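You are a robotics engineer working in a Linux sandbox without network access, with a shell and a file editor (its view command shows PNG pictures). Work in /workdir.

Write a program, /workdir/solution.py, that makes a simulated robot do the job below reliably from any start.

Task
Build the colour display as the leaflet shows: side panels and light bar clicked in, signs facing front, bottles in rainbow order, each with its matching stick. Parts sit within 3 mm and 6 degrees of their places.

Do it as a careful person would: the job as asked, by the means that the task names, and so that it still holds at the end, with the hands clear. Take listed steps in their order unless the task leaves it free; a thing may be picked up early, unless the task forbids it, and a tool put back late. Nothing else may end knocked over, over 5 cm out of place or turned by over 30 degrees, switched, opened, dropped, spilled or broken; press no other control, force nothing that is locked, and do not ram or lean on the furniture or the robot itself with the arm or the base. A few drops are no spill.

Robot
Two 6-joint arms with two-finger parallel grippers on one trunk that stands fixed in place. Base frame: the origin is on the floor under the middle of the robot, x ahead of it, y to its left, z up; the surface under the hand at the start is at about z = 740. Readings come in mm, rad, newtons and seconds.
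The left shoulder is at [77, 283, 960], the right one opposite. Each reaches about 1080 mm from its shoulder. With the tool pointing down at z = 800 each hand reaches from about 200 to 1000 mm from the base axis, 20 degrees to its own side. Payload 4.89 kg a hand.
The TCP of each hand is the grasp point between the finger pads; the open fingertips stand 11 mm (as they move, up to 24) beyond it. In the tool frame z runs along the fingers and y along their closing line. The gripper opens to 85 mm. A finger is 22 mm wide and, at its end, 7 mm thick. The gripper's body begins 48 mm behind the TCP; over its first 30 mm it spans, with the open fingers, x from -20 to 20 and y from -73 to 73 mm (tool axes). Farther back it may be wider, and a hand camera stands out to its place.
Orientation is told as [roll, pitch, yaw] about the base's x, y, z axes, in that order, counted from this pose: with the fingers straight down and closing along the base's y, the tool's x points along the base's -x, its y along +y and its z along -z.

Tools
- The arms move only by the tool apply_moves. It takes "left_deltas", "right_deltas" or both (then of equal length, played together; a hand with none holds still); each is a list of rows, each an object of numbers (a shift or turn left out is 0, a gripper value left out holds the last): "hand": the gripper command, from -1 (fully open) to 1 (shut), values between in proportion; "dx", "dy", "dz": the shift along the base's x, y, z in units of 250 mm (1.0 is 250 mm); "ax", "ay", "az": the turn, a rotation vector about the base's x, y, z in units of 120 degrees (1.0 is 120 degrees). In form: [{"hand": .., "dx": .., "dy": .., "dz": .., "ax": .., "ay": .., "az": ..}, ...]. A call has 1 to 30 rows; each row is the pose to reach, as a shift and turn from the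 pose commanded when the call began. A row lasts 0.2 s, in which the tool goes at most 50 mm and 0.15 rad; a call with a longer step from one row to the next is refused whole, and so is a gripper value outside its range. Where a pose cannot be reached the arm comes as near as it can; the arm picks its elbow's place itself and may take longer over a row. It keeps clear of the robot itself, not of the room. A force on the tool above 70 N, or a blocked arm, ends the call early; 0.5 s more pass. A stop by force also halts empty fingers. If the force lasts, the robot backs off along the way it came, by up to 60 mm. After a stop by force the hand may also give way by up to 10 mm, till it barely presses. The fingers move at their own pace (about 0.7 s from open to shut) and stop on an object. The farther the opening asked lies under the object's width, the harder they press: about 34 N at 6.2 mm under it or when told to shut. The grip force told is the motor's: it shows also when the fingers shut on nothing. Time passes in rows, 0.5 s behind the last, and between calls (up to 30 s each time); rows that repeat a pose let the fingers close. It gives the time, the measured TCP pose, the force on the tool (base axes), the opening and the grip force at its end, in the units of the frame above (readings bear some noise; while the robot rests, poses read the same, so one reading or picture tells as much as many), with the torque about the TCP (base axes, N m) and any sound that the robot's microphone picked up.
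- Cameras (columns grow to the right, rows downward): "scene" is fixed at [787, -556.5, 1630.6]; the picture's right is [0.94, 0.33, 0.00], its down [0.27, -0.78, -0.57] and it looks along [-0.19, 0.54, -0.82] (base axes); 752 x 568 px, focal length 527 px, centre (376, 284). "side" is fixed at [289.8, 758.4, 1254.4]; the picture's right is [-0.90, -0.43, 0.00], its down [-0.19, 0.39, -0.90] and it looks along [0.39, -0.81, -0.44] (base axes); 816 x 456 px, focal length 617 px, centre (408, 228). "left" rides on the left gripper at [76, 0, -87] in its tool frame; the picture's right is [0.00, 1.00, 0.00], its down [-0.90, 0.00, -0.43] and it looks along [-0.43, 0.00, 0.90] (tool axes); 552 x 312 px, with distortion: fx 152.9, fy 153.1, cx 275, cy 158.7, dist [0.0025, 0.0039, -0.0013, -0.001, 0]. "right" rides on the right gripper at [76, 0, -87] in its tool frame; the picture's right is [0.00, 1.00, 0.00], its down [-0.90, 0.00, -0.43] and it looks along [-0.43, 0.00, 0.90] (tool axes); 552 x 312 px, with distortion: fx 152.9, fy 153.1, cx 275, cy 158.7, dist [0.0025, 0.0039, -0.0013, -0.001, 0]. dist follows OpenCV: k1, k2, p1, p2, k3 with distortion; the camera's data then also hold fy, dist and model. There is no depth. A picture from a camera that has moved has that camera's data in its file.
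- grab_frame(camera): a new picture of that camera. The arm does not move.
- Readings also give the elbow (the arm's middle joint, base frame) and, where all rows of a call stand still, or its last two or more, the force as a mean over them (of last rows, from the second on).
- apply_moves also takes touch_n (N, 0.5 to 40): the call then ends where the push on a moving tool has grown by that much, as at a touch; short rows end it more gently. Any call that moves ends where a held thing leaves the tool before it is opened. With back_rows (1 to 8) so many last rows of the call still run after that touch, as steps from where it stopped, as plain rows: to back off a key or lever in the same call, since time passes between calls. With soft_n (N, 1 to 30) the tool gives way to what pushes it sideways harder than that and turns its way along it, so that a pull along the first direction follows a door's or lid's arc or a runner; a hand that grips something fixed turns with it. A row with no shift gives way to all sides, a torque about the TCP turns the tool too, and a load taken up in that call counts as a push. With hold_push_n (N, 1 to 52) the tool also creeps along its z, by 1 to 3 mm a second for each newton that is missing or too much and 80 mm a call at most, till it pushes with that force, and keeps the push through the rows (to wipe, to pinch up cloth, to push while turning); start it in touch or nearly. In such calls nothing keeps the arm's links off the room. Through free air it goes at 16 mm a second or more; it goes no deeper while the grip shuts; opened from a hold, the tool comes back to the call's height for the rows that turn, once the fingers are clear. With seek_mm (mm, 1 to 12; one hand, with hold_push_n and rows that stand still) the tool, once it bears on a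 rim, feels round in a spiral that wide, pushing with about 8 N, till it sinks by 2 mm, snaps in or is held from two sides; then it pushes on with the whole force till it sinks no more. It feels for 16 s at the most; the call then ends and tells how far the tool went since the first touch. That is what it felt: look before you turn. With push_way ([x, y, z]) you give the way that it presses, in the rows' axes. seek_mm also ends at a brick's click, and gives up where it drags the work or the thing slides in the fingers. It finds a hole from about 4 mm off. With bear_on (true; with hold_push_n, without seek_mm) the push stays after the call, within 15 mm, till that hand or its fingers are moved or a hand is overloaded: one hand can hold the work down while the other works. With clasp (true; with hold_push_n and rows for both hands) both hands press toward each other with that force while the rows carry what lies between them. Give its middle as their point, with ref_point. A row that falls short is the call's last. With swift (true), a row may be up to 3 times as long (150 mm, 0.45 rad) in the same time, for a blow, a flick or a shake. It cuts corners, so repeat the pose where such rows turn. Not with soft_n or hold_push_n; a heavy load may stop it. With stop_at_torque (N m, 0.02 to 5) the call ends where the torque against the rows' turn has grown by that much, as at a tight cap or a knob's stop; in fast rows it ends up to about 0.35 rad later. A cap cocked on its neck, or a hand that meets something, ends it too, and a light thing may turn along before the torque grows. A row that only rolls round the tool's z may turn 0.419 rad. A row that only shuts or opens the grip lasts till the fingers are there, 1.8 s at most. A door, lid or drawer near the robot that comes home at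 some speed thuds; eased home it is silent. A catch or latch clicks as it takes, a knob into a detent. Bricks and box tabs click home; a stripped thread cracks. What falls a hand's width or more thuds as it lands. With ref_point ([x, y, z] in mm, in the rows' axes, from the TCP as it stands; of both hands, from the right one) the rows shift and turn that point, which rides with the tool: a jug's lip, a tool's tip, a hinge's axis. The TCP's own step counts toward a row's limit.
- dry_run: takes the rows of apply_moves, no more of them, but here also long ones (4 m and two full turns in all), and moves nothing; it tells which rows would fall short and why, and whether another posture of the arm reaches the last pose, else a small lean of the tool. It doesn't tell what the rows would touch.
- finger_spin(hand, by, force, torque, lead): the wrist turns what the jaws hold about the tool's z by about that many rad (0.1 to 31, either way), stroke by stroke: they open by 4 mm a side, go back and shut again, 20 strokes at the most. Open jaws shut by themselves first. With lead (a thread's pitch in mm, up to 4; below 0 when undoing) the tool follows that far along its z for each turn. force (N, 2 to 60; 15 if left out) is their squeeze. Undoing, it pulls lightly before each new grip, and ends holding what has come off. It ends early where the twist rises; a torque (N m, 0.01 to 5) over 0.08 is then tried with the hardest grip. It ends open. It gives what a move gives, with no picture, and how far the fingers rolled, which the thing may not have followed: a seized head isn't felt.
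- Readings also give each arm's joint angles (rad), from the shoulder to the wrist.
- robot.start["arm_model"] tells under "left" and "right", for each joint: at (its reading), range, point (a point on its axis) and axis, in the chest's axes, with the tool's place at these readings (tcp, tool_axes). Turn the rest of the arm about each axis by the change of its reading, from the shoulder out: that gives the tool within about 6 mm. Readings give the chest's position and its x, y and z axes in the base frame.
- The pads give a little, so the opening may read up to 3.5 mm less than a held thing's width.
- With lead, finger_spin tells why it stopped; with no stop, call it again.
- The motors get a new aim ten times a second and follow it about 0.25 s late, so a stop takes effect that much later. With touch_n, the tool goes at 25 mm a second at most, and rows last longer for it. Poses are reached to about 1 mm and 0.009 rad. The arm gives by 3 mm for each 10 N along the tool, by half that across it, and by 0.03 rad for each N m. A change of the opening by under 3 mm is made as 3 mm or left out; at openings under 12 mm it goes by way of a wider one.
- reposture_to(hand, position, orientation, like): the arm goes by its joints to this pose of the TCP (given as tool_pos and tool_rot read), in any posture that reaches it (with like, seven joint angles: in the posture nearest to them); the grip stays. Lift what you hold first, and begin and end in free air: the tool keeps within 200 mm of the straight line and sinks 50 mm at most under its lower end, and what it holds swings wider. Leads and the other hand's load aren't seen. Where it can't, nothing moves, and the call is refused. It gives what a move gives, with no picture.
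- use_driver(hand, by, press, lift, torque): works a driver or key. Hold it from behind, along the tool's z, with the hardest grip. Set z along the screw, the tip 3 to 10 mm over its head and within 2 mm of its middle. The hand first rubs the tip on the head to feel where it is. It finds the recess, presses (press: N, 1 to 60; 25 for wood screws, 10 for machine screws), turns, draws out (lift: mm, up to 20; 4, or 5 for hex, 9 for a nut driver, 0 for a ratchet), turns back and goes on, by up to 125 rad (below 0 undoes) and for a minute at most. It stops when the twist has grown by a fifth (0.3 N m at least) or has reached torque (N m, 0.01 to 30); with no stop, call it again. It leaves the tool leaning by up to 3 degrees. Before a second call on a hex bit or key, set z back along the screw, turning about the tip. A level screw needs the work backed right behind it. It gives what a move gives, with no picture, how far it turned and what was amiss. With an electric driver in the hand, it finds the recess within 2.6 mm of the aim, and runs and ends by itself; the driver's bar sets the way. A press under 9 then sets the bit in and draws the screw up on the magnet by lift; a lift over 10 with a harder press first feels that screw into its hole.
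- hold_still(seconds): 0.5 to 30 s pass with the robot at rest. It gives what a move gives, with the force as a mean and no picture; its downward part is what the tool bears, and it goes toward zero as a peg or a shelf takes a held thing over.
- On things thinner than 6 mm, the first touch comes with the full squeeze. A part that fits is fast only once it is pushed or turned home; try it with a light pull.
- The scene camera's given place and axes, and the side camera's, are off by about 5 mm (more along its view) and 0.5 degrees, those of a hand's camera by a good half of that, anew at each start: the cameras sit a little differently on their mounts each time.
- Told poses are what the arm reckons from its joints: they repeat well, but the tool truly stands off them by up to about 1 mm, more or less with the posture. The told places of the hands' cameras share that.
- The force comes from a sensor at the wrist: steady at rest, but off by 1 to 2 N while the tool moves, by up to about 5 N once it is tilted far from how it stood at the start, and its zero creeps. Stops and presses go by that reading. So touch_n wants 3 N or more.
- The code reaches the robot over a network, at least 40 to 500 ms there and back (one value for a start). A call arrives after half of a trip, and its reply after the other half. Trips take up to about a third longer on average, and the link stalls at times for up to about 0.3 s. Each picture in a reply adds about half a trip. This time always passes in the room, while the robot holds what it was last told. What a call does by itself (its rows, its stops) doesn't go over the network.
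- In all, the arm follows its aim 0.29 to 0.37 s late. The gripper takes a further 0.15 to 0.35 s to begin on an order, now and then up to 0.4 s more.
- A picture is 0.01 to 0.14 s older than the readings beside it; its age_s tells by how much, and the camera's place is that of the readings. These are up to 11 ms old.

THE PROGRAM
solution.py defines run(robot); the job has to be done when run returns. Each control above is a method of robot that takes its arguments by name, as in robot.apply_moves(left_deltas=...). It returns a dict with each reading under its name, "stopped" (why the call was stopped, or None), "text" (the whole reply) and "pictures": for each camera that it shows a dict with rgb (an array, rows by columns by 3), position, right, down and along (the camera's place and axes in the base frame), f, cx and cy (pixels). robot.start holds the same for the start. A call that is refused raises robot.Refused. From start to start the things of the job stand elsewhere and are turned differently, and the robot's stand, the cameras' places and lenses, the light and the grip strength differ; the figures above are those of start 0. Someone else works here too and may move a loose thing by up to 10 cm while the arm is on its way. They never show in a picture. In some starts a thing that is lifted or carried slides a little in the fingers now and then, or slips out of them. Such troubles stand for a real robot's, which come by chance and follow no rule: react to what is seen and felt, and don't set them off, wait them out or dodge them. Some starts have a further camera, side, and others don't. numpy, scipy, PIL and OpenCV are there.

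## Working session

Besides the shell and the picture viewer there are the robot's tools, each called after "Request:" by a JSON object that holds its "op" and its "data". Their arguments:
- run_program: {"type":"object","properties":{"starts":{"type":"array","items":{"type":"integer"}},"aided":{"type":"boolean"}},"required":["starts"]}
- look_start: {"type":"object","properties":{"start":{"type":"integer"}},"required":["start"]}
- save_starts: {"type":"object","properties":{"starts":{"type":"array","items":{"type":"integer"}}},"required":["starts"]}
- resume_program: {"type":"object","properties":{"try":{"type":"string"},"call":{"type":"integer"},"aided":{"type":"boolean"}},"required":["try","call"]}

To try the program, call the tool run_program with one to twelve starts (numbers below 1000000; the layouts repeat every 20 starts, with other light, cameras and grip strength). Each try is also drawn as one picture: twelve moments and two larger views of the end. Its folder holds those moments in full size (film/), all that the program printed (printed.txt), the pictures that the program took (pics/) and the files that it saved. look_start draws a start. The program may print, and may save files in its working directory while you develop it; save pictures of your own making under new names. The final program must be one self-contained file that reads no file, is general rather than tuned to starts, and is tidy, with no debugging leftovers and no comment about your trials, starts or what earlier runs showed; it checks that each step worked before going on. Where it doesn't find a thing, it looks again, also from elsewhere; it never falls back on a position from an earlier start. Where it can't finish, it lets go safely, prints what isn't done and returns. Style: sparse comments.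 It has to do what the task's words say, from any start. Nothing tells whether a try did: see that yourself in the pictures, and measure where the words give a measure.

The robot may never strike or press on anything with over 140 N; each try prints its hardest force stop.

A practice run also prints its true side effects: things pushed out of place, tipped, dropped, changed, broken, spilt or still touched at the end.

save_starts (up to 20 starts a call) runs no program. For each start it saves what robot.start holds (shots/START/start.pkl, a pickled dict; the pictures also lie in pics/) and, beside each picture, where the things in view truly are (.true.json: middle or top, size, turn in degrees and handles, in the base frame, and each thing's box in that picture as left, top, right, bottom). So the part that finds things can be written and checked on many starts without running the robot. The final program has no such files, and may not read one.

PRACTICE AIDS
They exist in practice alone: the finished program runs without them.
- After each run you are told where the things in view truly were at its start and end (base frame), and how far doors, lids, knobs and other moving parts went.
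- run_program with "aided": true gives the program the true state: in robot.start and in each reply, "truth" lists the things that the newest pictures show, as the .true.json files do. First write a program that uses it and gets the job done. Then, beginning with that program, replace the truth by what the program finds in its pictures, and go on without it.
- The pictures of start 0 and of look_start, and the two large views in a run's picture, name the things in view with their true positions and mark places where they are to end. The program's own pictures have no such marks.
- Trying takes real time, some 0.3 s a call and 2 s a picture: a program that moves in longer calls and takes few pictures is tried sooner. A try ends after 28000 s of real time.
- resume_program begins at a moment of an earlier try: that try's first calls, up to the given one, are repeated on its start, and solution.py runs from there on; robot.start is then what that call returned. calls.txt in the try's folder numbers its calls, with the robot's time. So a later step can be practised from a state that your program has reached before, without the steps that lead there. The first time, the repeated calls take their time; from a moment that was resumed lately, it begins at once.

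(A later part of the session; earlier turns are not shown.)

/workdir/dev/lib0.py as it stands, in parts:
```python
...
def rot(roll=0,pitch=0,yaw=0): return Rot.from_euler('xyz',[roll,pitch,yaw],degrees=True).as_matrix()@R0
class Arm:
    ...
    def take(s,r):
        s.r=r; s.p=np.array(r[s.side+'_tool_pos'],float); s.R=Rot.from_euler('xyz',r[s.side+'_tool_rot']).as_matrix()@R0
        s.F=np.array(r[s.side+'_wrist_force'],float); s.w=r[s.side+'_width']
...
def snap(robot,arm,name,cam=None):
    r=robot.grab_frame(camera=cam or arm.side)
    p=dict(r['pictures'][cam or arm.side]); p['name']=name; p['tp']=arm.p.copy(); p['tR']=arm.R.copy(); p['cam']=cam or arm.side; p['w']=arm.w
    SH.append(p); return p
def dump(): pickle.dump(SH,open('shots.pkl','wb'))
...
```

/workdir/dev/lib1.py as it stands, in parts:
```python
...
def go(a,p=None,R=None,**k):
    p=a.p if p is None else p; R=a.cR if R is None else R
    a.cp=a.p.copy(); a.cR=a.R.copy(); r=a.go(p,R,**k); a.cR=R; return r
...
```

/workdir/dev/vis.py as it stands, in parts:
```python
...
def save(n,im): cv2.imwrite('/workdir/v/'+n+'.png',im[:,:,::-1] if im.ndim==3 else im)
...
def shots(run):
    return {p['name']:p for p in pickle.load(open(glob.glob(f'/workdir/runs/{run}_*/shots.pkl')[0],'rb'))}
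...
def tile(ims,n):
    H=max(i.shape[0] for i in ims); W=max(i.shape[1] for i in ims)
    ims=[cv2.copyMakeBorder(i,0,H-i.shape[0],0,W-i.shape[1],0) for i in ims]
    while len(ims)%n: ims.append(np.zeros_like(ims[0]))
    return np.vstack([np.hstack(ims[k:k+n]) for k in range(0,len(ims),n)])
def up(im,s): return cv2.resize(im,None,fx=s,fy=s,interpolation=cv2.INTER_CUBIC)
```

View /workdir/v/a.png

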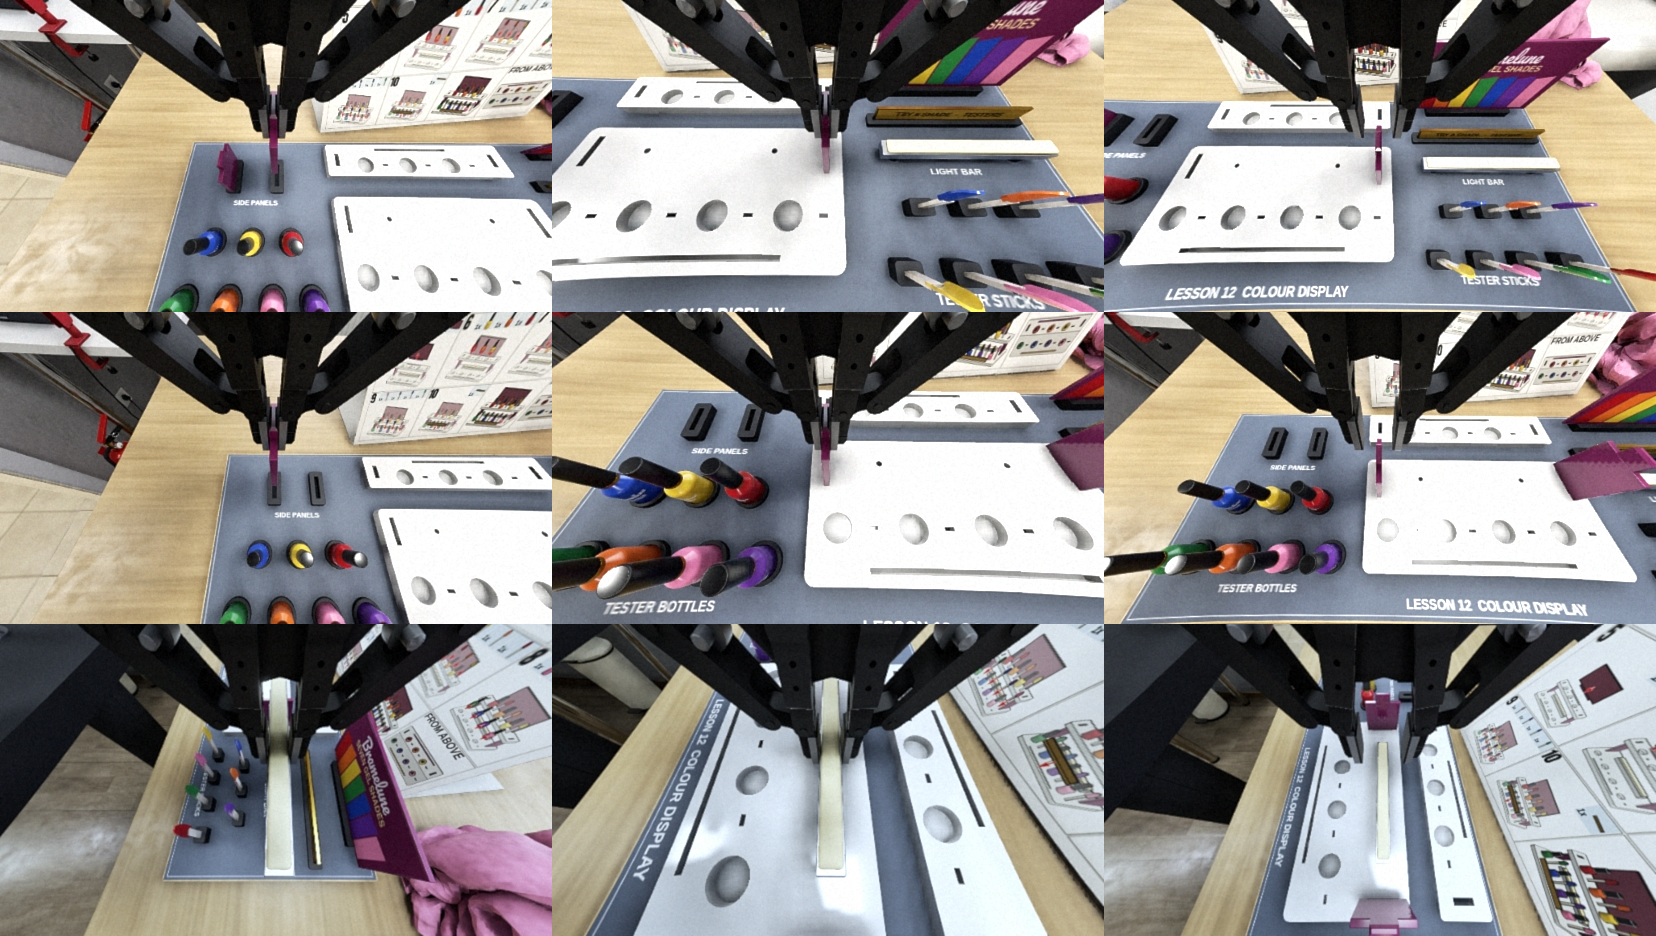

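```bash
cd /workdir; cat > dev/e1.py <<'EOF'
def run(robot):
    a=Arm(robot,'left')
    p0=np.array([600,200,1000.]); a.go(p0,rot(),hold=3)
    def pr(n): print(n,a.p-p0,np.array(a.r['left_tool_rot'])*1000,a.r['left_joint angles'])
    pr('0')
    for i in range(1,13):
        a.go(p0+[.2*i,0,0]); pr(f'x{.2*i:.1f}')
    for i in range(11,4,-1):
        a.go(p0+[.2*i,0,0]); pr(f'x{.2*i:.1f}')
    for i in range(1,9):
        a.go(p0+[1,.2*i,0]); pr(f'y{.2*i:.1f}')
    for i in range(1,11):
        a.go(R=rot(np.degrees(.002*i))); pr(f'r{2*i}')
    for i in range(1,8):
        a.go(R=rot(np.degrees(.02),0,np.degrees(.002*i))); pr(f'yaw{2*i}')
EOF
cat dev/lib0.py dev/lib1.py dev/e1.py > solution.py
```

```text
(no output)
```

Request:
{"op": "run_program", "data": {"starts": [4,5,6], "aided": true}}

```text
start 4: the program ran to its end; ended at 46 s after 45 calls; force stops 0; side effects: none; picture: runs/006_start4/film.png
truly, at the start (base frame, mm): upper display shelf middle [679.0, -100.0, 756.0], turned -90.0 degrees; header sign middle [695.0, -378.0, 809.0], turned -90.0 degrees; red tester bottle middle [557.0, 110.0, 784.0], turned -115.0 degrees; orange tester bottle middle [492.0, 190.0, 784.0], turned -78.0 degrees; yellow tester bottle middle [557.0, 165.0, 784.0], turned -91.0 degrees; red tester stick middle [481.0, -433.0, 788.0], turned -90.0 degrees; orange tester stick middle [530.0, -364.0, 788.0], turned -90.0 degrees; yellow tester stick middle [480.0, -295.0, 788.0], turned -90.0 degrees; green tester bottle middle [492.0, 245.0, 784.0], turned -104.0 degrees; blue tester bottle middle [557.0, 220.0, 784.0], turned -67.0 degrees; purple tester bottle middle [492.0, 85.0, 784.0], turned -80.0 degrees; pink tester bottle middle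 [492.0, 135.0, 784.0], turned -93.0 degrees; green tester stick middle [480.0, -387.0, 788.0], turned -90.0 degrees; blue tester stick middle [530.0, -318.0, 788.0], turned -90.0 degrees; purple tester stick middle [530.0, -410.0, 788.0], turned -90.0 degrees; pink tester stick middle [480.0, -341.0, 788.0], turned -90.0 degrees
truly, at the end (base frame, mm): upper display shelf middle [679.0, -100.0, 756.0], turned -90.0 degrees; header sign middle [695.0, -378.0, 809.0], turned -90.0 degrees; red tester bottle middle [557.0, 110.0, 784.0], turned -115.0 degrees; orange tester bottle middle [492.0, 190.0, 784.0], turned -78.0 degrees; yellow tester bottle middle [557.0, 165.0, 784.0], turned -91.0 degrees; red tester stick middle [481.0, -433.0, 788.0], turned -90.0 degrees; orange tester stick middle [530.0, -364.0, 788.0], turned -90.0 degrees; yellow tester stick middle [480.0, -295.0, 788.0], turned -90.0 degrees; green tester bottle middle [492.0, 245.0, 784.0], turned -104.0 degrees; blue tester bottle middle [557.0, 220.0, 784.0], turned -67.0 degrees; purple tester bottle middle [492.0, 85.0, 784.0], turned -80.0 degrees; pink tester bottle middle [492.0, 135.0, 784.0], turned -93.0 degrees; green tester stick middle [480.0, -387.0, 788.0], turned -90.0 degrees; blue tester stick middle [530.0, -318.0, 788.0], turned -90.0 degrees; purple tester stick middle [530.0, -410.0, 788.0], turned -90.0 degrees; pink tester stick middle [480.0, -341.0, 788.0], turned -90.0 degrees
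55]
x2.0 [ 2.1 -0.1 -0.1] [0. 0. 0.] [0.155, 0.237, 0.0, 1.674, 1.911, 1.571, 0.155]
x1.8 [ 2.1 -0.1 -0.1] [0. 0. 0.] [0.155, 0.237, 0.0, 1.674, 1.911, 1.571, 0.155]
x1.6 [ 2.1 -0.1 -0.1] [0. 0. 0.] [0.155, 0.237, 0.0, 1.674, 1.911, 1.571, 0.155]
x1.4 [ 2.1 -0.1 -0.1] [0. 0. 0.] [0.155, 0.237, 0.0, 1.674, 1.911, 1.571, 0.155]
x1.2 [ 2.1 -0.1 -0.1] [0. 0. 0.] [0.155, 0.237, 0.0, 1.674, 1.911, 1.571, 0.155]
x1.0 [ 1.1 -0.1 -0.1] [0. 0. 0.] [0.155, 0.236, 0.0, 1.677, 1.913, 1.571, 0.154]
y0.2 [ 1.1 -0.1 -0.1] [0. 0. 0.] [0.155, 0.236, 0.0, 1.677, 1.913, 1.571, 0.155]
y0.4 [ 1.1 -0.1 -0.1] [0. 0. 0.] [0.155, 0.236, 0.0, 1.677, 1.913, 1.571, 0.155]
y0.6 [ 1.1 -0.1 -0.1] [0. 0. 0.] [0.155, 0.236, 0.0, 1.677, 1.913, 1.571, 0.155]
y0.8 [ 1.1 -0.1 -0.1] [0. 0. 0.] [0.155, 0.236, 0.0, 1.677, 1.913, 1.571, 0.155]
y1.0 [ 1.2  0.9 -0.1] [0. 0. 0.] [0.154, 0.236, 0.0, 1.677, 1.911, 1.571, 0.152]
y1.2 [ 1.2  0.8 -0.1] [0. 0. 0.] [0.154, 0.236, 0.0, 1.677, 1.913, 1.571, 0.154]
y1.4 [ 1.2  0.8 -0.1] [0. 0. 0.] [0.154, 0.236, 0.0, 1.677, 1.913, 1.571, 0.154]
y1.6 [ 1.2  0.8 -0.1] [0. 0. 0.] [0.154, 0.236, 0.0, 1.677, 1.913, 1.571, 0.154]
r2 [ 1.2  0.8 -0.1] [0. 0. 0.] [0.154, 0.236, 0.0, 1.677, 1.913, 1.571, 0.154]
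r4 [ 1.2  0.8 -0.1] [0. 0. 0.] [0.154, 0.236, 0.0, 1.677, 1.913, 1.571, 0.154]
r6 [ 1.2  0.8 -0.1] [0. 0. 0.] [0.154, 0.236, 0.0, 1.677, 1.913, 1.571, 0.154]
r8 [1.1 0.7 0. ] [ 9. -4.  0.] [0.157, 0.236, 0.0, 1.677, 1.915, 1.58, 0.157]
r10 [1.1 0.8 0. ] [ 9. -4.  0.] [0.157, 0.236, 0.0, 1.677, 1.915, 1.58, 0.157]
r12 [1.1 0.7 0. ] [ 9. -4.  0.] [0.157, 0.236, 0.0, 1.677, 1.915, 1.58, 0.157]
r14 [1.1 0.8 0. ] [ 9. -4.  0.] [0.157, 0.236, 0.0, 1.677, 1.915, 1.58, 0.157]
r16 [0.8 1.  0.1] [19.  2.  0.] [0.161, 0.237, 0.0, 1.672, 1.906, 1.588, 0.161]
r18 [0.7 1.1 0.2] [18.  0.  0.] [0.161, 0.237, 0.0, 1.674, 1.908, 1.588, 0.161]
r20 [0.7 1.1 0.2] [18.  0.  0.] [0.161, 0.237, 0.0, 1.674, 1.908, 1.588, 0.161]
yaw2 [0.7 1.1 0.2] [18.  0.  0.] [0.161, 0.237, 0.0, 1.674, 1.908, 1.588, 0.161]
yaw4 [0.7 1.1 0.2] [18.  0.  0.] [0.161, 0.237, 0.0, 1.674, 1.908, 1.588, 0.161]
yaw6 [0.7 1.1 0.2] [18.  0.  0.] [0.161, 0.237, 0.0, 1.674, 1.908, 1.588, 0.161]
yaw8 [0.7 1.1 0.2] [17.  0.  8.] [0.161, 0.237, 0.0, 1.674, 1.906, 1.588, 0.169]
yaw10 [0.7 1.1 0.2] [17.  0.  8.] [0.161, 0.237, 0.0, 1.674, 1.908, 1.588, 0.169]
yaw12 [0.7 1.1 0.2] [17.  0.  8.] [0.161, 0.237, 0.0, 1.674, 1.908, 1.588, 0.169]
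yaw14 [0.7 1.1 0.2] [17.  0.  8.] [0.161, 0.237, 0.0, 1.674, 1.908, 1.588, 0.169]

start 5: the program ran to its end; ended at 43 s after 45 calls; force stops 0; side effects: none; picture: runs/006_start5/film.png
truly, at the start (base frame, mm): upper display shelf middle [729.0, -50.0, 756.0], turned -90.0 degrees; header sign middle [745.0, -328.0, 809.0], turned -90.0 degrees; red tester bottle middle [607.0, 160.0, 784.0], turned -115.0 degrees; orange tester bottle middle [542.0, 240.0, 784.0], turned -78.0 degrees; yellow tester bottle middle [607.0, 215.0, 784.0], turned -91.0 degrees; red tester stick middle [530.0, -383.0, 788.0], turned -90.0 degrees; orange tester stick middle [580.0, -314.0, 788.0], turned -90.0 degrees; yellow tester stick middle [530.0, -245.0, 788.0], turned -90.0 degrees; green tester bottle middle [542.0, 295.0, 784.0], turned -104.0 degrees; blue tester bottle middle [607.0, 270.0, 784.0], turned -67.0 degrees; purple tester bottle middle [542.0, 135.0, 784.0], turned -80.0 degrees; pink tester bottle middle [542.0, 185.0, 784.0], turned -93.0 degrees; green tester stick middle [530.0, -337.0, 788.0], turned -90.0 degrees; blue tester stick middle [580.0, -268.0, 788.0], turned -90.0 degrees; purple tester stick middle [580.0, -360.0, 788.0], turned -90.0 degrees; pink tester stick middle [530.0, -291.0, 788.0], turned -90.0 degrees
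truly, at the end (base frame, mm): upper display shelf middle [729.0, -50.0, 756.0], turned -90.0 degrees; header sign middle [745.0, -328.0, 809.0], turned -90.0 degrees; red tester bottle middle [607.0, 160.0, 784.0], turned -115.0 degrees; orange tester bottle middle [542.0, 240.0, 784.0], turned -78.0 degrees; yellow tester bottle middle [607.0, 215.0, 784.0], turned -91.0 degrees; red tester stick middle [530.0, -383.0, 788.0], turned -90.0 degrees; orange tester stick middle [580.0, -314.0, 788.0], turned -90.0 degrees; yellow tester stick middle [530.0, -245.0, 788.0], turned -90.0 degrees; green tester bottle middle [542.0, 295.0, 784.0], turned -104.0 degrees; blue tester bottle middle [607.0, 270.0, 784.0], turned -67.0 degrees; purple tester bottle middle [542.0, 135.0, 784.0], turned -80.0 degrees; pink tester bottle middle [542.0, 185.0, 784.0], turned -93.0 degrees; green tester stick middle [530.0, -337.0, 788.0], turned -90.0 degrees; blue tester stick middle [580.0, -268.0, 788.0], turned -90.0 degrees; purple tester stick middle [580.0, -360.0, 788.0], turned -90.0 degrees; pink tester stick middle [530.0, -291.0, 788.0], turned -90.0 degrees
54, 0.237, 0.0, 1.674, 1.911, 1.571, 0.154]
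x2.0 [2.3 0.1 0.2] [0. 0. 0.] [0.154, 0.237, 0.0, 1.674, 1.911, 1.571, 0.154]
x1.8 [2.3 0.1 0.3] [0. 0. 0.] [0.154, 0.237, 0.0, 1.674, 1.911, 1.571, 0.154]
x1.6 [2.3 0.1 0.3] [0. 0. 0.] [0.154, 0.237, 0.0, 1.674, 1.911, 1.571, 0.154]
x1.4 [ 1.7 -0.6  0.5] [0. 0. 0.] [0.155, 0.236, 0.0, 1.674, 1.911, 1.571, 0.155]
x1.2 [ 1.7 -0.5  0.5] [0. 0. 0.] [0.155, 0.236, 0.0, 1.674, 1.911, 1.571, 0.155]
x1.0 [ 1.7 -0.5  0.5] [0. 0. 0.] [0.155, 0.236, 0.0, 1.674, 1.911, 1.571, 0.155]
y0.2 [0.8 0.2 0.2] [0. 0. 0.] [0.154, 0.234, 0.0, 1.677, 1.911, 1.571, 0.154]
y0.4 [0.8 0.2 0.2] [0. 0. 0.] [0.154, 0.234, 0.0, 1.677, 1.911, 1.571, 0.154]
y0.6 [0.8 0.1 0.2] [0. 0. 0.] [0.154, 0.234, 0.0, 1.677, 1.911, 1.571, 0.154]
y0.8 [0.8 0.1 0.2] [0. 0. 0.] [0.154, 0.234, 0.0, 1.677, 1.911, 1.571, 0.154]
y1.0 [0.8 0.1 0.2] [0. 0. 0.] [0.154, 0.234, 0.0, 1.677, 1.911, 1.571, 0.154]
y1.2 [1.7 0.9 0.5] [0. 0. 0.] [0.154, 0.236, 0.0, 1.676, 1.911, 1.571, 0.152]
y1.4 [1.2 1.9 0.5] [0. 0. 0.] [0.152, 0.234, 0.0, 1.679, 1.913, 1.571, 0.15]
y1.6 [1.2 1.9 0.5] [0. 0. 0.] [0.152, 0.234, 0.0, 1.677, 1.911, 1.571, 0.152]
r2 [1.2 1.9 0.5] [0. 0. 0.] [0.152, 0.234, 0.0, 1.677, 1.911, 1.571, 0.152]
r4 [1.2 1.9 0.5] [0. 0. 0.] [0.152, 0.234, 0.0, 1.677, 1.911, 1.571, 0.152]
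r6 [1.2 1.9 0.5] [0. 0. 0.] [0.152, 0.234, 0.0, 1.677, 1.911, 1.571, 0.152]
r8 [1.2 1.8 0.6] [12. -1.  0.] [0.157, 0.236, 0.0, 1.676, 1.911, 1.583, 0.157]
r10 [1.2 1.8 0.5] [12. -1.  0.] [0.157, 0.236, 0.0, 1.676, 1.911, 1.583, 0.157]
r12 [1.2 1.7 0.5] [12. -1.  0.] [0.157, 0.236, 0.0, 1.676, 1.911, 1.583, 0.157]
r14 [1.2 1.7 0.5] [12. -1.  0.] [0.157, 0.236, 0.0, 1.676, 1.911, 1.583, 0.157]
r16 [1.2 1.7 0.5] [12. -1.  0.] [0.157, 0.236, 0.0, 1.676, 1.911, 1.583, 0.157]
r18 [1.2 1.7 0.5] [12. -1.  0.] [0.157, 0.236, 0.0, 1.676, 1.911, 1.583, 0.157]
r20 [1.2 1.6 0.6] [19.  3.  0.] [0.161, 0.239, 0.0, 1.669, 1.901, 1.59, 0.159]
yaw2 [1.2 1.7 0.5] [19.  3.  0.] [0.161, 0.239, 0.0, 1.669, 1.901, 1.588, 0.159]
yaw4 [1.2 1.7 0.6] [19.  3.  0.] [0.161, 0.239, 0.0, 1.669, 1.901, 1.588, 0.159]
yaw6 [1.2 1.7 0.6] [19.  3.  0.] [0.161, 0.239, 0.0, 1.669, 1.901, 1.588, 0.159]
yaw8 [1.3 1.6 0.6] [19.  3.  9.] [0.161, 0.239, 0.0, 1.669, 1.901, 1.588, 0.168]
yaw10 [1.3 1.7 0.6] [19.  3.  9.] [0.161, 0.239, 0.0, 1.669, 1.901, 1.588, 0.168]
yaw12 [1.3 1.6 0.6] [19.  3.  7.] [0.161, 0.239, 0.0, 1.669, 1.901, 1.588, 0.168]
yaw14 [1.3 1.7 0.6] [19.  3.  9.] [0.161, 0.239, 0.0, 1.669, 1.901, 1.588, 0.168]

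start 6: the program ran to its end; ended at 42 s after 45 calls; force stops 0; side effects: none; picture: runs/006_start6/film.png
truly, at the start (base frame, mm): upper display shelf middle [729.0, -150.0, 756.0], turned -90.0 degrees; header sign middle [745.0, -428.0, 809.0], turned -90.0 degrees; red tester bottle middle [607.0, 60.0, 784.0], turned -115.0 degrees; orange tester bottle middle [542.0, 140.0, 784.0], turned -78.0 degrees; yellow tester bottle middle [607.0, 115.0, 784.0], turned -91.0 degrees; red tester stick middle [530.0, -483.0, 788.0], turned -90.0 degrees; orange tester stick middle [580.0, -414.0, 788.0], turned -90.0 degrees; yellow tester stick middle [530.0, -345.0, 788.0], turned -90.0 degrees; green tester bottle middle [542.0, 195.0, 784.0], turned -104.0 degrees; blue tester bottle middle [607.0, 170.0, 784.0], turned -67.0 degrees; purple tester bottle middle [542.0, 35.0, 784.0], turned -80.0 degrees; pink tester bottle middle [542.0, 85.0, 784.0], turned -93.0 degrees; green tester stick middle [530.0, -437.0, 788.0], turned -90.0 degrees; blue tester stick middle [580.0, -368.0, 788.0], turned -90.0 degrees; purple tester stick middle [580.0, -460.0, 788.0], turned -90.0 degrees; pink tester stick middle [530.0, -391.0, 788.0], turned -90.0 degrees
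truly, at the end (base frame, mm): upper display shelf middle [729.0, -150.0, 756.0], turned -90.0 degrees; header sign middle [745.0, -428.0, 809.0], turned -90.0 degrees; red tester bottle middle [607.0, 60.0, 784.0], turned -115.0 degrees; orange tester bottle middle [542.0, 140.0, 784.0], turned -78.0 degrees; yellow tester bottle middle [607.0, 115.0, 784.0], turned -91.0 degrees; red tester stick middle [530.0, -483.0, 788.0], turned -90.0 degrees; orange tester stick middle [580.0, -414.0, 788.0], turned -90.0 degrees; yellow tester stick middle [530.0, -345.0, 788.0], turned -90.0 degrees; green tester bottle middle [542.0, 195.0, 784.0], turned -104.0 degrees; blue tester bottle middle [607.0, 170.0, 784.0], turned -67.0 degrees; purple tester bottle middle [542.0, 35.0, 784.0], turned -80.0 degrees; pink tester bottle middle [542.0, 85.0, 784.0], turned -93.0 degrees; green tester stick middle [530.0, -437.0, 788.0], turned -90.0 degrees; blue tester stick middle [580.0, -368.0, 788.0], turned -90.0 degrees; purple tester stick middle [580.0, -460.0, 788.0], turned -90.0 degrees; pink tester stick middle [530.0, -391.0, 788.0], turned -90.0 degrees
 1.672, 1.911, 1.571, 0.154]
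x2.0 [ 1.5 -0.1  0. ] [0. 0. 0.] [0.155, 0.237, 0.0, 1.676, 1.911, 1.571, 0.154]
x1.8 [ 1.5 -0.1  0. ] [0. 0. 0.] [0.155, 0.237, 0.0, 1.676, 1.911, 1.571, 0.154]
x1.6 [ 1.5 -0.1  0. ] [0. 0. 0.] [0.155, 0.237, 0.0, 1.676, 1.911, 1.571, 0.154]
x1.4 [ 1.5 -0.1  0. ] [0. 0. 0.] [0.155, 0.237, 0.0, 1.676, 1.911, 1.571, 0.154]
x1.2 [ 1.5 -0.1  0. ] [0. 0. 0.] [0.155, 0.237, 0.0, 1.676, 1.911, 1.571, 0.154]
x1.0 [ 0.4 -0.3 -0.1] [0. 0. 0.] [0.155, 0.234, 0.0, 1.677, 1.911, 1.571, 0.155]
y0.2 [ 0.4 -0.3  0. ] [0. 0. 0.] [0.155, 0.234, 0.0, 1.677, 1.911, 1.571, 0.155]
y0.4 [ 0.4 -0.3  0. ] [0. 0. 0.] [0.155, 0.234, 0.0, 1.677, 1.911, 1.571, 0.155]
y0.6 [ 0.6  0.8 -0.1] [0. 0. 0.] [0.154, 0.234, 0.0, 1.679, 1.911, 1.571, 0.154]
y0.8 [ 0.6  0.7 -0.1] [0. 0. 0.] [0.154, 0.234, 0.0, 1.679, 1.911, 1.571, 0.154]
y1.0 [ 0.6  0.7 -0.1] [0. 0. 0.] [0.154, 0.234, 0.0, 1.679, 1.911, 1.571, 0.154]
y1.2 [ 0.6  0.7 -0.1] [0. 0. 0.] [0.154, 0.234, 0.0, 1.679, 1.911, 1.571, 0.154]
y1.4 [ 0.6  0.7 -0.1] [0. 0. 0.] [0.154, 0.234, 0.0, 1.679, 1.911, 1.571, 0.154]
y1.6 [0.3 1.8 0.1] [0. 0. 0.] [0.152, 0.232, 0.0, 1.681, 1.911, 1.571, 0.152]
r2 [0.3 1.7 0.1] [0. 0. 0.] [0.152, 0.232, 0.0, 1.679, 1.911, 1.571, 0.152]
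r4 [0.4 1.7 0.1] [0. 0. 0.] [0.152, 0.232, 0.0, 1.679, 1.911, 1.571, 0.152]
r6 [0.4 1.7 0.3] [9. 2. 0.] [0.155, 0.234, 0.0, 1.677, 1.909, 1.58, 0.155]
r8 [0.4 1.6 0.1] [9. 2. 0.] [0.155, 0.236, 0.0, 1.677, 1.909, 1.58, 0.155]
r10 [0.4 1.6 0.2] [9. 2. 0.] [0.155, 0.236, 0.0, 1.677, 1.909, 1.58, 0.155]
r12 [0.4 1.6 0.2] [9. 2. 0.] [0.155, 0.236, 0.0, 1.677, 1.909, 1.58, 0.155]
r14 [0.4 1.6 0.2] [9. 2. 0.] [0.155, 0.236, 0.0, 1.677, 1.909, 1.58, 0.155]
r16 [0.4 1.4 0.2] [17.  2.  0.] [0.159, 0.237, 0.0, 1.674, 1.906, 1.588, 0.159]
r18 [0.4 1.5 0.2] [17.  2.  0.] [0.159, 0.237, 0.0, 1.674, 1.906, 1.588, 0.159]
r20 [0.4 1.5 0.2] [17.  2.  0.] [0.159, 0.237, 0.0, 1.674, 1.906, 1.588, 0.159]
yaw2 [0.4 1.5 0.2] [17.  2.  0.] [0.159, 0.237, 0.0, 1.674, 1.906, 1.588, 0.159]
yaw4 [0.4 1.5 0.2] [17.  2.  0.] [0.159, 0.237, 0.0, 1.674, 1.906, 1.588, 0.159]
yaw6 [0.4 1.5 0.2] [18.  2.  9.] [0.159, 0.237, 0.0, 1.674, 1.906, 1.588, 0.168]
yaw8 [0.4 1.5 0.2] [18.  2.  9.] [0.159, 0.237, 0.0, 1.674, 1.906, 1.588, 0.168]
yaw10 [0.4 1.5 0.2] [18.  2.  9.] [0.159, 0.237, 0.0, 1.674, 1.906, 1.588, 0.168]
yaw12 [0.4 1.5 0.2] [18.  2.  9.] [0.159, 0.237, 0.0, 1.674, 1.906, 1.588, 0.168]
yaw14 [0.4 1.5 0.2] [18.  2.  9.] [0.159, 0.237, 0.0, 1.674, 1.906, 1.588, 0.168]
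```

```bash
cd /workdir; ls -ld --time-style=full-iso runs/*; cut -c1-100 runs/006*/printed.txt | head -28
```

```text
drwxr-xr-x 4 agent agent 4096 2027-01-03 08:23:28.965228149 +0000 runs/002_start4
drwxr-xr-x 4 agent agent 4096 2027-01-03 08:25:01.237231522 +0000 runs/003_start4
drwxr-xr-x 4 agent agent 4096 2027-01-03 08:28:47.737239800 +0000 runs/004_start4
drwxr-xr-x 4 agent agent 4096 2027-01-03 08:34:08.505251524 +0000 runs/005_start4
drwxr-xr-x 4 agent agent 4096 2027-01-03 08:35:57.381255503 +0000 runs/006_start4
drwxr-xr-x 4 agent agent 4096 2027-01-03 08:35:57.329255501 +0000 runs/006_start5
drwxr-xr-x 4 agent agent 4096 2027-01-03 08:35:56.137255458 +0000 runs/006_start6
0 [-0.3 -0.2 -0.5] [0. 0. 0.] [0.155, 0.234, 0.0, 1.679, 1.913, 1.571, 0.155]
x0.2 [-0.3 -0.2 -0.5] [0. 0. 0.] [0.155, 0.234, 0.0, 1.679, 1.913, 1.571, 0.155]
x0.4 [-0.3 -0.2 -0.5] [0. 0. 0.] [0.155, 0.234, 0.0, 1.679, 1.913, 1.571, 0.155]
x0.6 [ 0.9 -0.8 -0.1] [0. 0. 0.] [0.157, 0.236, 0.0, 1.677, 1.913, 1.571, 0.155]
x0.8 [ 0.8 -0.7 -0.2] [0. 0. 0.] [0.157, 0.236, 0.0, 1.677, 1.913, 1.571, 0.155]
x1.0 [ 0.8 -0.7 -0.2] [0. 0. 0.] [0.157, 0.236, 0.0, 1.677, 1.913, 1.571, 0.155]
x1.2 [ 0.8 -0.7 -0.2] [0. 0. 0.] [0.157, 0.236, 0.0, 1.677, 1.913, 1.571, 0.155]
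x1.4 [ 2.2  0.  -0.1] [0. 0. 0.] [0.155, 0.237, 0.0, 1.674, 1.911, 1.571, 0.155]
x1.6 [ 2.1 -0.1 -0.1] [0. 0. 0.] [0.155, 0.237, 0.0, 1.674, 1.911, 1.571, 0.155]
x1.8 [ 2.1 -0.1 -0.1] [0. 0. 0.] [0.155, 0.237, 0.0, 1.674, 1.911, 1.571, 0.155]
x2.0 [ 2.1 -0.1 -0.1] [0. 0. 0.] [0.155, 0.237, 0.0, 1.674, 1.911, 1.571, 0.155]
x2.2 [ 2.1 -0.1 -0.1] [0. 0. 0.] [0.155, 0.237, 0.0, 1.674, 1.911, 1.571, 0.155]
x2.4 [ 2.1 -0.1 -0.1] [0. 0. 0.] [0.155, 0.237, 0.0, 1.674, 1.911, 1.571, 0.155]
x2.2 [ 2.1 -0.1 -0.1] [0. 0. 0.] [0.155, 0.237, 0.0, 1.674, 1.911, 1.571, 0.155]
x2.0 [ 2.1 -0.1 -0.1] [0. 0. 0.] [0.155, 0.237, 0.0, 1.674, 1.911, 1.571, 0.155]
x1.8 [ 2.1 -0.1 -0.1] [0. 0. 0.] [0.155, 0.237, 0.0, 1.674, 1.911, 1.571, 0.155]
x1.6 [ 2.1 -0.1 -0.1] [0. 0. 0.] [0.155, 0.237, 0.0, 1.674, 1.911, 1.571, 0.155]
x1.4 [ 2.1 -0.1 -0.1] [0. 0. 0.] [0.155, 0.237, 0.0, 1.674, 1.911, 1.571, 0.155]
x1.2 [ 2.1 -0.1 -0.1] [0. 0. 0.] [0.155, 0.237, 0.0, 1.674, 1.911, 1.571, 0.155]
x1.0 [ 1.1 -0.1 -0.1] [0. 0. 0.] [0.155, 0.236, 0.0, 1.677, 1.913, 1.571, 0.154]
y0.2 [ 1.1 -0.1 -0.1] [0. 0. 0.] [0.155, 0.236, 0.0, 1.677, 1.913, 1.571, 0.155]
y0.4 [ 1.1 -0.1 -0.1] [0. 0. 0.] [0.155, 0.236, 0.0, 1.677, 1.913, 1.571, 0.155]
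y0.6 [ 1.1 -0.1 -0.1] [0. 0. 0.] [0.155, 0.236, 0.0, 1.677, 1.913, 1.571, 0.155]
y0.8 [ 1.1 -0.1 -0.1] [0. 0. 0.] [0.155, 0.236, 0.0, 1.677, 1.913, 1.571, 0.155]
y1.0 [ 1.2  0.9 -0.1] [0. 0. 0.] [0.154, 0.236, 0.0, 1.677, 1.911, 1.571, 0.152]
y1.2 [ 1.2  0.8 -0.1] [0. 0. 0.] [0.154, 0.236, 0.0, 1.677, 1.913, 1.571, 0.154]
y1.4 [ 1.2  0.8 -0.1] [0. 0. 0.] [0.154, 0.236, 0.0, 1.677, 1.913, 1.571, 0.154]
y1.6 [ 1.2  0.8 -0.1] [0. 0. 0.] [0.154, 0.236, 0.0, 1.677, 1.913, 1.571, 0.154]
```

```bash
cd /workdir; cat > dev/lib1.py <<'EOF'
def tip(w): return np.sqrt(57.5**2-(w/2-5.5)**2)-33
np.set_printoptions(precision=2,suppress=True,linewidth=170)
LOG=open('log.txt','w')
def log(*a): print(*a,file=LOG,flush=True)
def extra(r):
    return [l[:60] for l in r['text'].split('\n') if not l.startswith(('left','right','chest','t:'))]
def st(a,n): log(n,a.r['t'],a.p,np.degrees(a.r[a.side+'_tool_rot']),'F',a.F,'w',a.w,a.r[a.side+'_grasp_force'],*extra(a.r))
def go(a,p=None,R=None,**k):
    r=a.go(p,R,**k)
    if r['stopped']: st(a,'STOP')
    log('      err',a.p-a.cp,Rot.from_matrix(a.R@a.cR.T).as_rotvec()*1000)
    return r
def rel(a,d=(0,0,0),**k):
    R=a.cR; p=a.cp+np.array(d,float); r=a.go(p,**k); a.cR=R; a.cp[:2]=p[:2]; return r
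def pick(a,p,R,wo,wc=0,up=90):
    p=np.array(p,float)
    go(a,[a.cp[0],a.cp[1],max(a.cp[2],p[2]+up)])
    go(a,p+[0,0,up],R,w=wo); go(a,p,step=25); rel(a,w=wc); st(a,'grip')
    rel(a,[0,0,20],step=5); st(a,'lift'); go(a,p+[0,0,up])
def put(a,p,R,depth,up=90,tn=4,foot=60):
    p=np.array(p,float)
    go(a,p+[0,0,up],R); p=p-(a.R-R)@[0,0,foot]
    go(a,p+[0,0,depth+4],step=25); st(a,'hover')
    r=rel(a,[0,0,-depth-10],step=2,touch_n=tn); st(a,'touch'); log('    dz',a.p[2]-p[2])
    return a.p[2]-p[2]
def push(a,f):
    rel(a,hold=8,hold_push_n=f); st(a,'push')
def letgo(a,wo,up=70):
    rel(a,w=wo); st(a,'open'); go(a,a.cp+[0,0,up],step=20)
EOF
cat > dev/e1.py <<'EOF'
def run(robot):
  try:
    L=Arm(robot,'left'); Rr=Arm(robot,'right')
    B=np.array([546.8,-99.55,0.])
    for a in (L,Rr):
        r=robot.reposture_to(hand=a.side,position=list(a.p+[0,0,3]),orientation=[0,0,0],like=a.r[a.side+'_joint angles']); a.cp=a.p+[0,0,3]; a.cR=rot(); a.take(r); st(a,'repost')
    log(robot.dry_run(left_deltas=[dict(dx=.1)])); log(robot.dry_run(left_deltas=[dict(dx=3)]))
    go(Rr,[450,-480,1050],rot())
    for y0,y1 in((232.5,-128),(298.3,128)):
        pick(L,B+[105,y0,826],rot(),24)
        put(L,B+[40,y1,830],rot(),12,foot=77)
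        push(L,25)
        letgo(L,24)
    go(L,[450,380,1050],rot())
    a=Rr
    pick(a,B+[43,-278,760+24],rot(0,0,90),34,up=120)
    put(a,B+[40,0,765+24],rot(0,0,90),10,up=120,foot=34)
    push(a,30)
    rel(a,[0,0,12],step=1,hold=2); st(a,'pull')
    letgo(a,34,120)
    pick(a,B+[132,0,771],rot(0,0,90),72,up=120); snap(robot,a,'shelf')
    put(a,B+[40,0,845],rot(0,0,90),13,up=50,foot=22); snap(robot,a,'shelfin')
    letgo(a,72); snap(robot,a,'shelfdone')
    pick(a,B+[148,-278,866],rot(0,0,90),22,up=120); snap(robot,a,'head')
    put(a,B+[59,0,941],rot(0,0,90),11,up=45,foot=115); snap(robot,a,'headin')
    letgo(a,22); snap(robot,a,'headdone')
    go(Rr,[450,-480,1050],rot())
    for n,s,d in (('red',(10,210),(31,82,827)),('purple',(-55,185),(-26,-23,755)),('blue',(10,320),(-26,47,755))):
        pick(L,B+[*s,817],rot(),30,up=130); snap(robot,L,n+'b')
        put(L,B+d+np.array([0,0,68]),rot(),10,up=947-d[2]-68,foot=68); snap(robot,L,n+'bin')
        letgo(L,26); snap(robot,L,n+'bdone')
    go(L,L.cp+[0,0,100]); go(L,[450,380,1050],rot())
    for n,s,d in (('red',(-66,-333),(31,49,825)),('purple',(-16,-310),(-26,-56,753)),('blue',(-16,-218),(-26,14,753))):
        pick(a,B+[*s,828],rot(),30,up=130); snap(robot,a,n+'k')
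        dz=put(a,B+d+np.array([-1,0,79]),rot(),12,up=958-d[2]-79,foot=79); snap(robot,a,n+'kin')
        if dz>8:
            rel(a,hold=3,hold_push_n=5,seek_mm=3); st(a,'seek'); log(a.r['text'].split('\n')[-3:])
        letgo(a,26); snap(robot,a,n+'kdone')
    pick(a,B+[93,-278,770+24],rot(0,0,90),20,up=190); snap(robot,a,'sign')
    go(a,B+[-59,-278,984])
    put(a,B+[-59,0,757+45],rot(0,0,90),8,up=150,foot=45); snap(robot,a,'signin'); snap(robot,a,'signins','scene')
    letgo(a,12,120); snap(robot,a,'signdone')
  finally: dump()
EOF
cat dev/lib0.py dev/lib1.py dev/e1.py > solution.py
```

```text
(no output)
```

Request:
{"op": "run_program", "data": {"starts": [4], "aided": true}}

```text
start 4: the program ran to its end; ended at 288 s after 177 calls; force stops 0; side effects: none; picture: runs/007_start4/film.png
truly, at the start (base frame, mm): upper display shelf middle [679.0, -100.0, 756.0], turned -90.0 degrees; header sign middle [695.0, -378.0, 809.0], turned -90.0 degrees; red tester bottle middle [557.0, 110.0, 784.0], turned -115.0 degrees; orange tester bottle middle [492.0, 190.0, 784.0], turned -78.0 degrees; yellow tester bottle middle [557.0, 165.0, 784.0], turned -91.0 degrees; red tester stick middle [481.0, -433.0, 788.0], turned -90.0 degrees; orange tester stick middle [530.0, -364.0, 788.0], turned -90.0 degrees; yellow tester stick middle [480.0, -295.0, 788.0], turned -90.0 degrees; green tester bottle middle [492.0, 245.0, 784.0], turned -104.0 degrees; blue tester bottle middle [557.0, 220.0, 784.0], turned -67.0 degrees; purple tester bottle middle [492.0, 85.0, 784.0], turned -80.0 degrees; pink tester bottle middle [492.0, 135.0, 784.0], turned -93.0 degrees; green tester stick middle [480.0, -387.0, 788.0], turned -90.0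 degrees; blue tester stick middle [530.0, -318.0, 788.0], turned -90.0 degrees; purple tester stick middle [530.0, -410.0, 788.0], turned -90.0 degrees; pink tester stick middle [480.0, -341.0, 788.0], turned -90.0 degrees
truly, at the end (base frame, mm): upper display shelf middle [590.0, -101.0, 830.0], turned -90.0 degrees; header sign middle [608.0, -101.0, 885.0], turned -89.0 degrees; red tester bottle middle [580.0, -19.0, 863.0], turned -117.0 degrees; orange tester bottle middle [493.0, 189.0, 784.0], turned -78.0 degrees; yellow tester bottle middle [558.0, 165.0, 784.0], turned -91.0 degrees; red tester stick middle [585.0, -52.0, 867.0], turned -90.0 degrees; orange tester stick middle [535.0, -364.0, 788.0], turned -90.0 degrees; yellow tester stick middle [485.0, -296.0, 788.0], turned -90.0 degrees; green tester bottle middle [492.0, 244.0, 784.0], turned -104.0 degrees; blue tester bottle middle [523.0, -54.0, 791.0], turned -67.0 degrees; purple tester bottle middle [524.0, -123.0, 791.0], turned -80.0 degrees; pink tester bottle middle [493.0, 134.0, 784.0], turned -93.0 degrees; green tester stick middle [485.0, -388.0, 788.0], turned -90.0 degrees; blue tester stick middle [528.0, -83.0, 795.0], turned -89.0 degrees; purple tester stick middle [529.0, -157.0, 795.0], turned -90.0 degrees; pink tester stick middle [485.0, -342.0, 788.0], turned -90.0 degrees
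```

```bash
cd /workdir; cut -c1-330 runs/007*/log.txt | grep -v -e '^lift' -e '^hover' -e '  err' | sed 's/stopped in row.*/TOUCH/; s/  */ /g'; grep err runs/007*/log.txt | awk 'NR%4==0' | sed 's/  */ /g'
```

```text
repost 1.6 [ 634.9 102.9 1036.1] [0. 0. 0.] F [-0.2 0. 0.4] w 85.3 0.1
repost 2.7 [ 659.8 -332.4 1085.8] [0. 0. 0.] F [-0.3 -0.2 -0.2] w 85.3 0.1
{'stopped': None, 'text': 'every row is in reach', 'every row is in reach': '', 'truth': [{'name': 'upper display shelf', 'centre': [679.0, -100.0, 756.0], 'size': [290.0, 56.0, 14.0], 'yaw': -90.0, 'tilt': 0, 'foot_top_z': [749.0, 763.0]}, {'name': 'header sign', 'centre': [695.0, -378.0, 809.0], 'size': [190.0, 4.0, 114.0], 'y
{'stopped': None, 'text': 'left hand would fall short: row 1 (row 1: joint 3 at its end (1 is at the shoulder); short by 521.0 mm and 0.0 rad; no clear posture reaches the last pose from here)', 'left hand would fall short': 'row 1 (row 1: joint 3 at its end (1 is at the shoulder); short by 521.0 mm and 0.0 rad; no clear posture
grip 11.2 [651.6 131.8 826. ] [-0.52 0. -0.11] F [ 0.1 -2.9 0.3] w 6.1 32.7
touch 22.5 [ 586.7 -227.7 831. ] [-0.11 -0.11 0. ] F [-0.3 -0.2 0.9] w 6.1 32.8 TOUCH
 dz 1.0003079995893813
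push 25.1 [ 586.8 -227.8 830. ] [-0.11 0. -0.11] F [-4.1 5.1 24.5] w 6.1 32.5 heard: snap
open 26.9 [ 587.6 -228. 829.9] [-0.11 -0.11 0. ] F [-0.2 0.2 0.2] w 24.1 0.1
grip 35.5 [651.7 199.6 812.6] [0.17 0. 0. ] F [-0.2 2.5 0.6] w 6.1 33.1
touch 44.1 [586.8 28.6 817.8] [-0.06 -0.11 0. ] F [ 0.1 -0.2 1.1] w 6.1 32.6 TOUCH
 dz -12.199807500131556
push 46.7 [586.8 28.3 816.5] [ 0. -0.11 0. ] F [-5.3 3. 23.1] w 6.1 32.2 heard: snap
open 48.5 [586.7 28.4 816.5] [ 0. -0.11 0. ] F [-0.1 -0.2 0.5] w 24.1 0.1
grip 60.5 [ 590. -377.5 783.9] [-0.11 0. 90.13] F [-0.3 0. 0.2] w 18.0 34.0
touch 69.8 [587. -99.3 790.1] [ 0. 0.11 90.01] F [-0.3 -0.4 1. ] w 18.0 33.5 TOUCH
 dz 1.1000000000000227
push 72.4 [587.2 -99.3 789.1] [ 0. 0. 90.01] F [-7.3 -3.5 28.5] w 18.0 33.6
pull 76.0 [587.2 -99.3 789.2] [ 0. 0. 90.01] F [-0.6 -0.1 3.1] w 18.0 33.6
open 77.4 [587.2 -99.4 788.2] [ 0. 0. 90.01] F [-0.7 -0.1 0.4] w 33.9 0.2 heard: snap
grip 87.1 [679.6 -98.9 768.8] [ 0. 0. 90.01] F [ 0.7 -1. 19.9] w 56.0 33.4
touch 94.8 [587.1 -98.9 842.8] [ 0. -0.06 90.01] F [-0.7 -0.6 -1.6] w 56.0 34.3 TOUCH
 dz -2.2000000000000455
open 96.5 [587.1 -98.9 843. ] [ 0. 0. 90.01] F [-0.6 -0.5 0.3] w 72.5 0.1
grip 105.1 [ 694.9 -377.7 866.1] [ 0. -0.11 90.13] F [ 0.2 -0.2 0.6] w 4.1 30.3
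touch 114.5 [605.9 -99.9 942.3] [ 0. -0.11 90.13] F [-0.2 -0.4 0.4] w 4.1 30.1 TOUCH
 dz 1.3002299999233173
open 116.2 [605.9 -99.9 942.3] [ 0. -0.11 90.13] F [-0.4 -0.1 0.2] w 22.0 0.0
grip 128.1 [556.9 109.9 808.1] [ 0. -0.17 0. ] F [-0.8 0.1 4. ] w 15.7 33.9
touch 137.3 [577.6 -17.8 887.1] [ 0. -0.11 -0.11] F [0. 0. 1.3] w 15.7 33.6 TOUCH
 dz -7.899864000045341
open 139.0 [577.6 -17.8 887.1] [ 0. -0.11 -0.11] F [-0.1 -0.3 0.8] w 26.1 0.0
grip 147.8 [491.6 85.1 816.6] [-0.11 -0.11 -0.11] F [-0.2 -0.4 1.1] w 15.1 33.7
touch 158.0 [ 520.8 -122.6 823.5] [-0.11 -0.17 -0.11] F [ 0.1 -0.2 0.9] w 15.1 33.6 TOUCH
 dz 0.5001359999546366
open 160.6 [ 520.8 -122.7 823.5] [ 0. -0.11 -0.11] F [ 0. -0.2 0.5] w 25.5 0.0
grip 169.9 [556.5 220.3 816.6] [ 0. -0.11 -0.11] F [-0.1 0.1 0.2] w 15.1 34.3
touch 179.5 [520.3 -53.3 823.7] [-0.11 -0.17 -0.11] F [ 0.2 -0.1 1. ] w 15.1 33.7 TOUCH
 dz 0.7001359999546821
open 181.2 [520.4 -53.3 823.7] [-0.11 -0.17 -0.11] F [0.2 0. 0.5] w 26.1 0.0
grip 193.1 [ 480.1 -431.7 827.6] [0.11 0.23 0.11] F [-0.5 -0.3 0.5] w 13.9 33.8
touch 202.1 [576.8 -49.7 915.6] [0.11 0.23 0.11] F [-0.5 -0.4 0.2] w 13.9 33.6 TOUCH
 dz 11.600789997840707
seek 208.4 [578.6 -51.1 906.8] [ 0.17 -0.63 0.11] F [-0.4 -0.5 1.2] w 13.9 33.6 the right tool went since the first touch: [2.0, -1.3, -9.1] TOUCH
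['chest position: [0.2, -0.0, 959.9]', 'chest axes: [[1.0, 0.0, 0.0], [0.0, 1.0, 0.0], [0.0, 0.0, 1.0]]', 'TOUCH
open 209.8 [578.6 -51.1 906.8] [ 0.17 -0.63 0.11] F [-0.5 -0.2 0.4] w 26.1 0.1
grip 218.6 [ 532.4 -409.6 827.3] [ 0.17 -0.57 0.11] F [-0.5 -0.4 0.2] w 13.9 33.3
touch 227.7 [ 520.8 -156. 843.3] [ 0.17 -0.57 0.11] F [-0.5 0.1 0.8] w 13.9 34.0 TOUCH
 dz 11.304305449041976
seek 235.8 [ 524. -156.7 834.5] [ 0.63 -0.69 0.11] F [-0.6 -0.5 0.4] w 13.9 33.3 the right tool went since the first touch: [3.1, -0.7, -9.0] TOUCH
['chest position: [0.3, 0.1, 959.9]', 'chest axes: [[1.0, 0.0, -0.0001], [0.0, 1.0, -0.0001], [0.0001, 0.0001, 1.0]]', 'TOUCH
open 237.2 [ 523.9 -156.7 834.5] [ 0.63 -0.69 0.11] F [-0.6 -0.2 0.1] w 26.1 0.0
grip 245.4 [ 535.8 -318.6 828. ] [ 0.57 -0.69 0.11] F [-0.3 -1.1 0.4] w 13.9 33.7
touch 254.2 [524.4 -86.6 844.1] [ 0.57 -0.69 0.11] F [-0.5 -0.4 0.9] w 13.9 33.9 TOUCH
 dz 12.109637614433609
seek 261.4 [526.8 -87.1 835.1] [ 0.63 -0.97 0.11] F [-0.4 -0.6 1.1] w 13.9 33.9 the right tool went since the first touch: [2.5, 0.2, -9.0] TOUCH
['chest position: [0.2, -0.0, 959.9]', 'chest axes: [[1.0, 0.0, 0.0], [0.0, 1.0, 0.0], [0.0, 0.0, 1.0]]', 'TOUCH
open 262.8 [526.8 -87.1 835.1] [ 0.63 -0.97 0.11] F [-0.4 -0.5 0.3] w 26.1 0.0
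grip 272.9 [ 646.1 -378.1 793.8] [ 0.86 -0.92 90.18] F [-3.7 0.1 0.7] w 4.3 30.4
touch 283.7 [ 496.6 -101.1 809.8] [ 0.46 -0.97 90.01] F [-0.6 -0.1 0.7] w 4.1 30.2 TOUCH
 dz 7.808324567754653
open 285.6 [ 496. -101. 809.8] [ 0.57 -0.97 90.01] F [-0.1 -0.2 0.3] w 11.9 0.1
 err [-0.4 -0.25 0.1 ] [-1. 0. -2.]
 err [ -0.15 -0.2 -12.9 ] [-2. -2. -0.]
 err [ 0. 0.05 -13.8 ] [-1. 0. 0.]
 err [ -0.7 -0.1 -10.6] [-3. -3. -0.]
 err [-0.4 0.15 -0.1 ] [0. 0. 0.2]
 err [ 0.1 0.15 -13. ] [0. 0. 0.2]
 err [ 0.5 0.15 -12.7 ] [0. 0. 0.2]
 err [ 0.8 -0.75 0.1 ] [4. 2. 2.21]
 err [-0.1 -0.32 -0.4 ] [2. 0. 2.2]
 err [-0.7 -0.65 -9.9 ] [ 4. -0. -2.]
 err [-0.36 -0.15 -9.6 ] [-0. -3. -2.]
 err [-0.2 -0.25 -0.7 ] [-0. -2. -2.]
 err [-0.46 -0.65 0.1 ] [-2. -3. -2.]
 err [-0.6 -0.15 0. ] [-0. -2. -2.]
 err [-0.66 -0.65 0.2 ] [-2. -3. -2.]
 err [-0.6 0.85 -0.7 ] [2. 4. 2.]
 err [ 1.68 -0.39 -0.2 ] [ 3.01 -11. 2.02]
 err [ 1.3 -0.15 0.4 ] [ 3.01 -10. 2.01]
 err [ 4.39 -1.01 -0.2 ] [ 11.01 -11.99 2.07]
 err [ 5.2 -0.55 -0.1 ] [ 10.01 -11.99 2.06]
 err [ 8.7 -0.35 -0.4 ] [15.98 16.02 2.33]
 err [ 7.6 -0.45 -0.4 ] [17. 9. 0.28]
```

```bash
cd /workdir/dev; python3 -c "
from vis import *
S=shots('007')
save('a',tile([S[k]['rgb'][::-1,::-1] for k in 'shelf shelfin headin redb bluebin redk redkin bluekdone signin'.split()],3))
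save('b',up(S['signins']['rgb'][130:450,250:600],2.5))"
```

```text
(no output)
```

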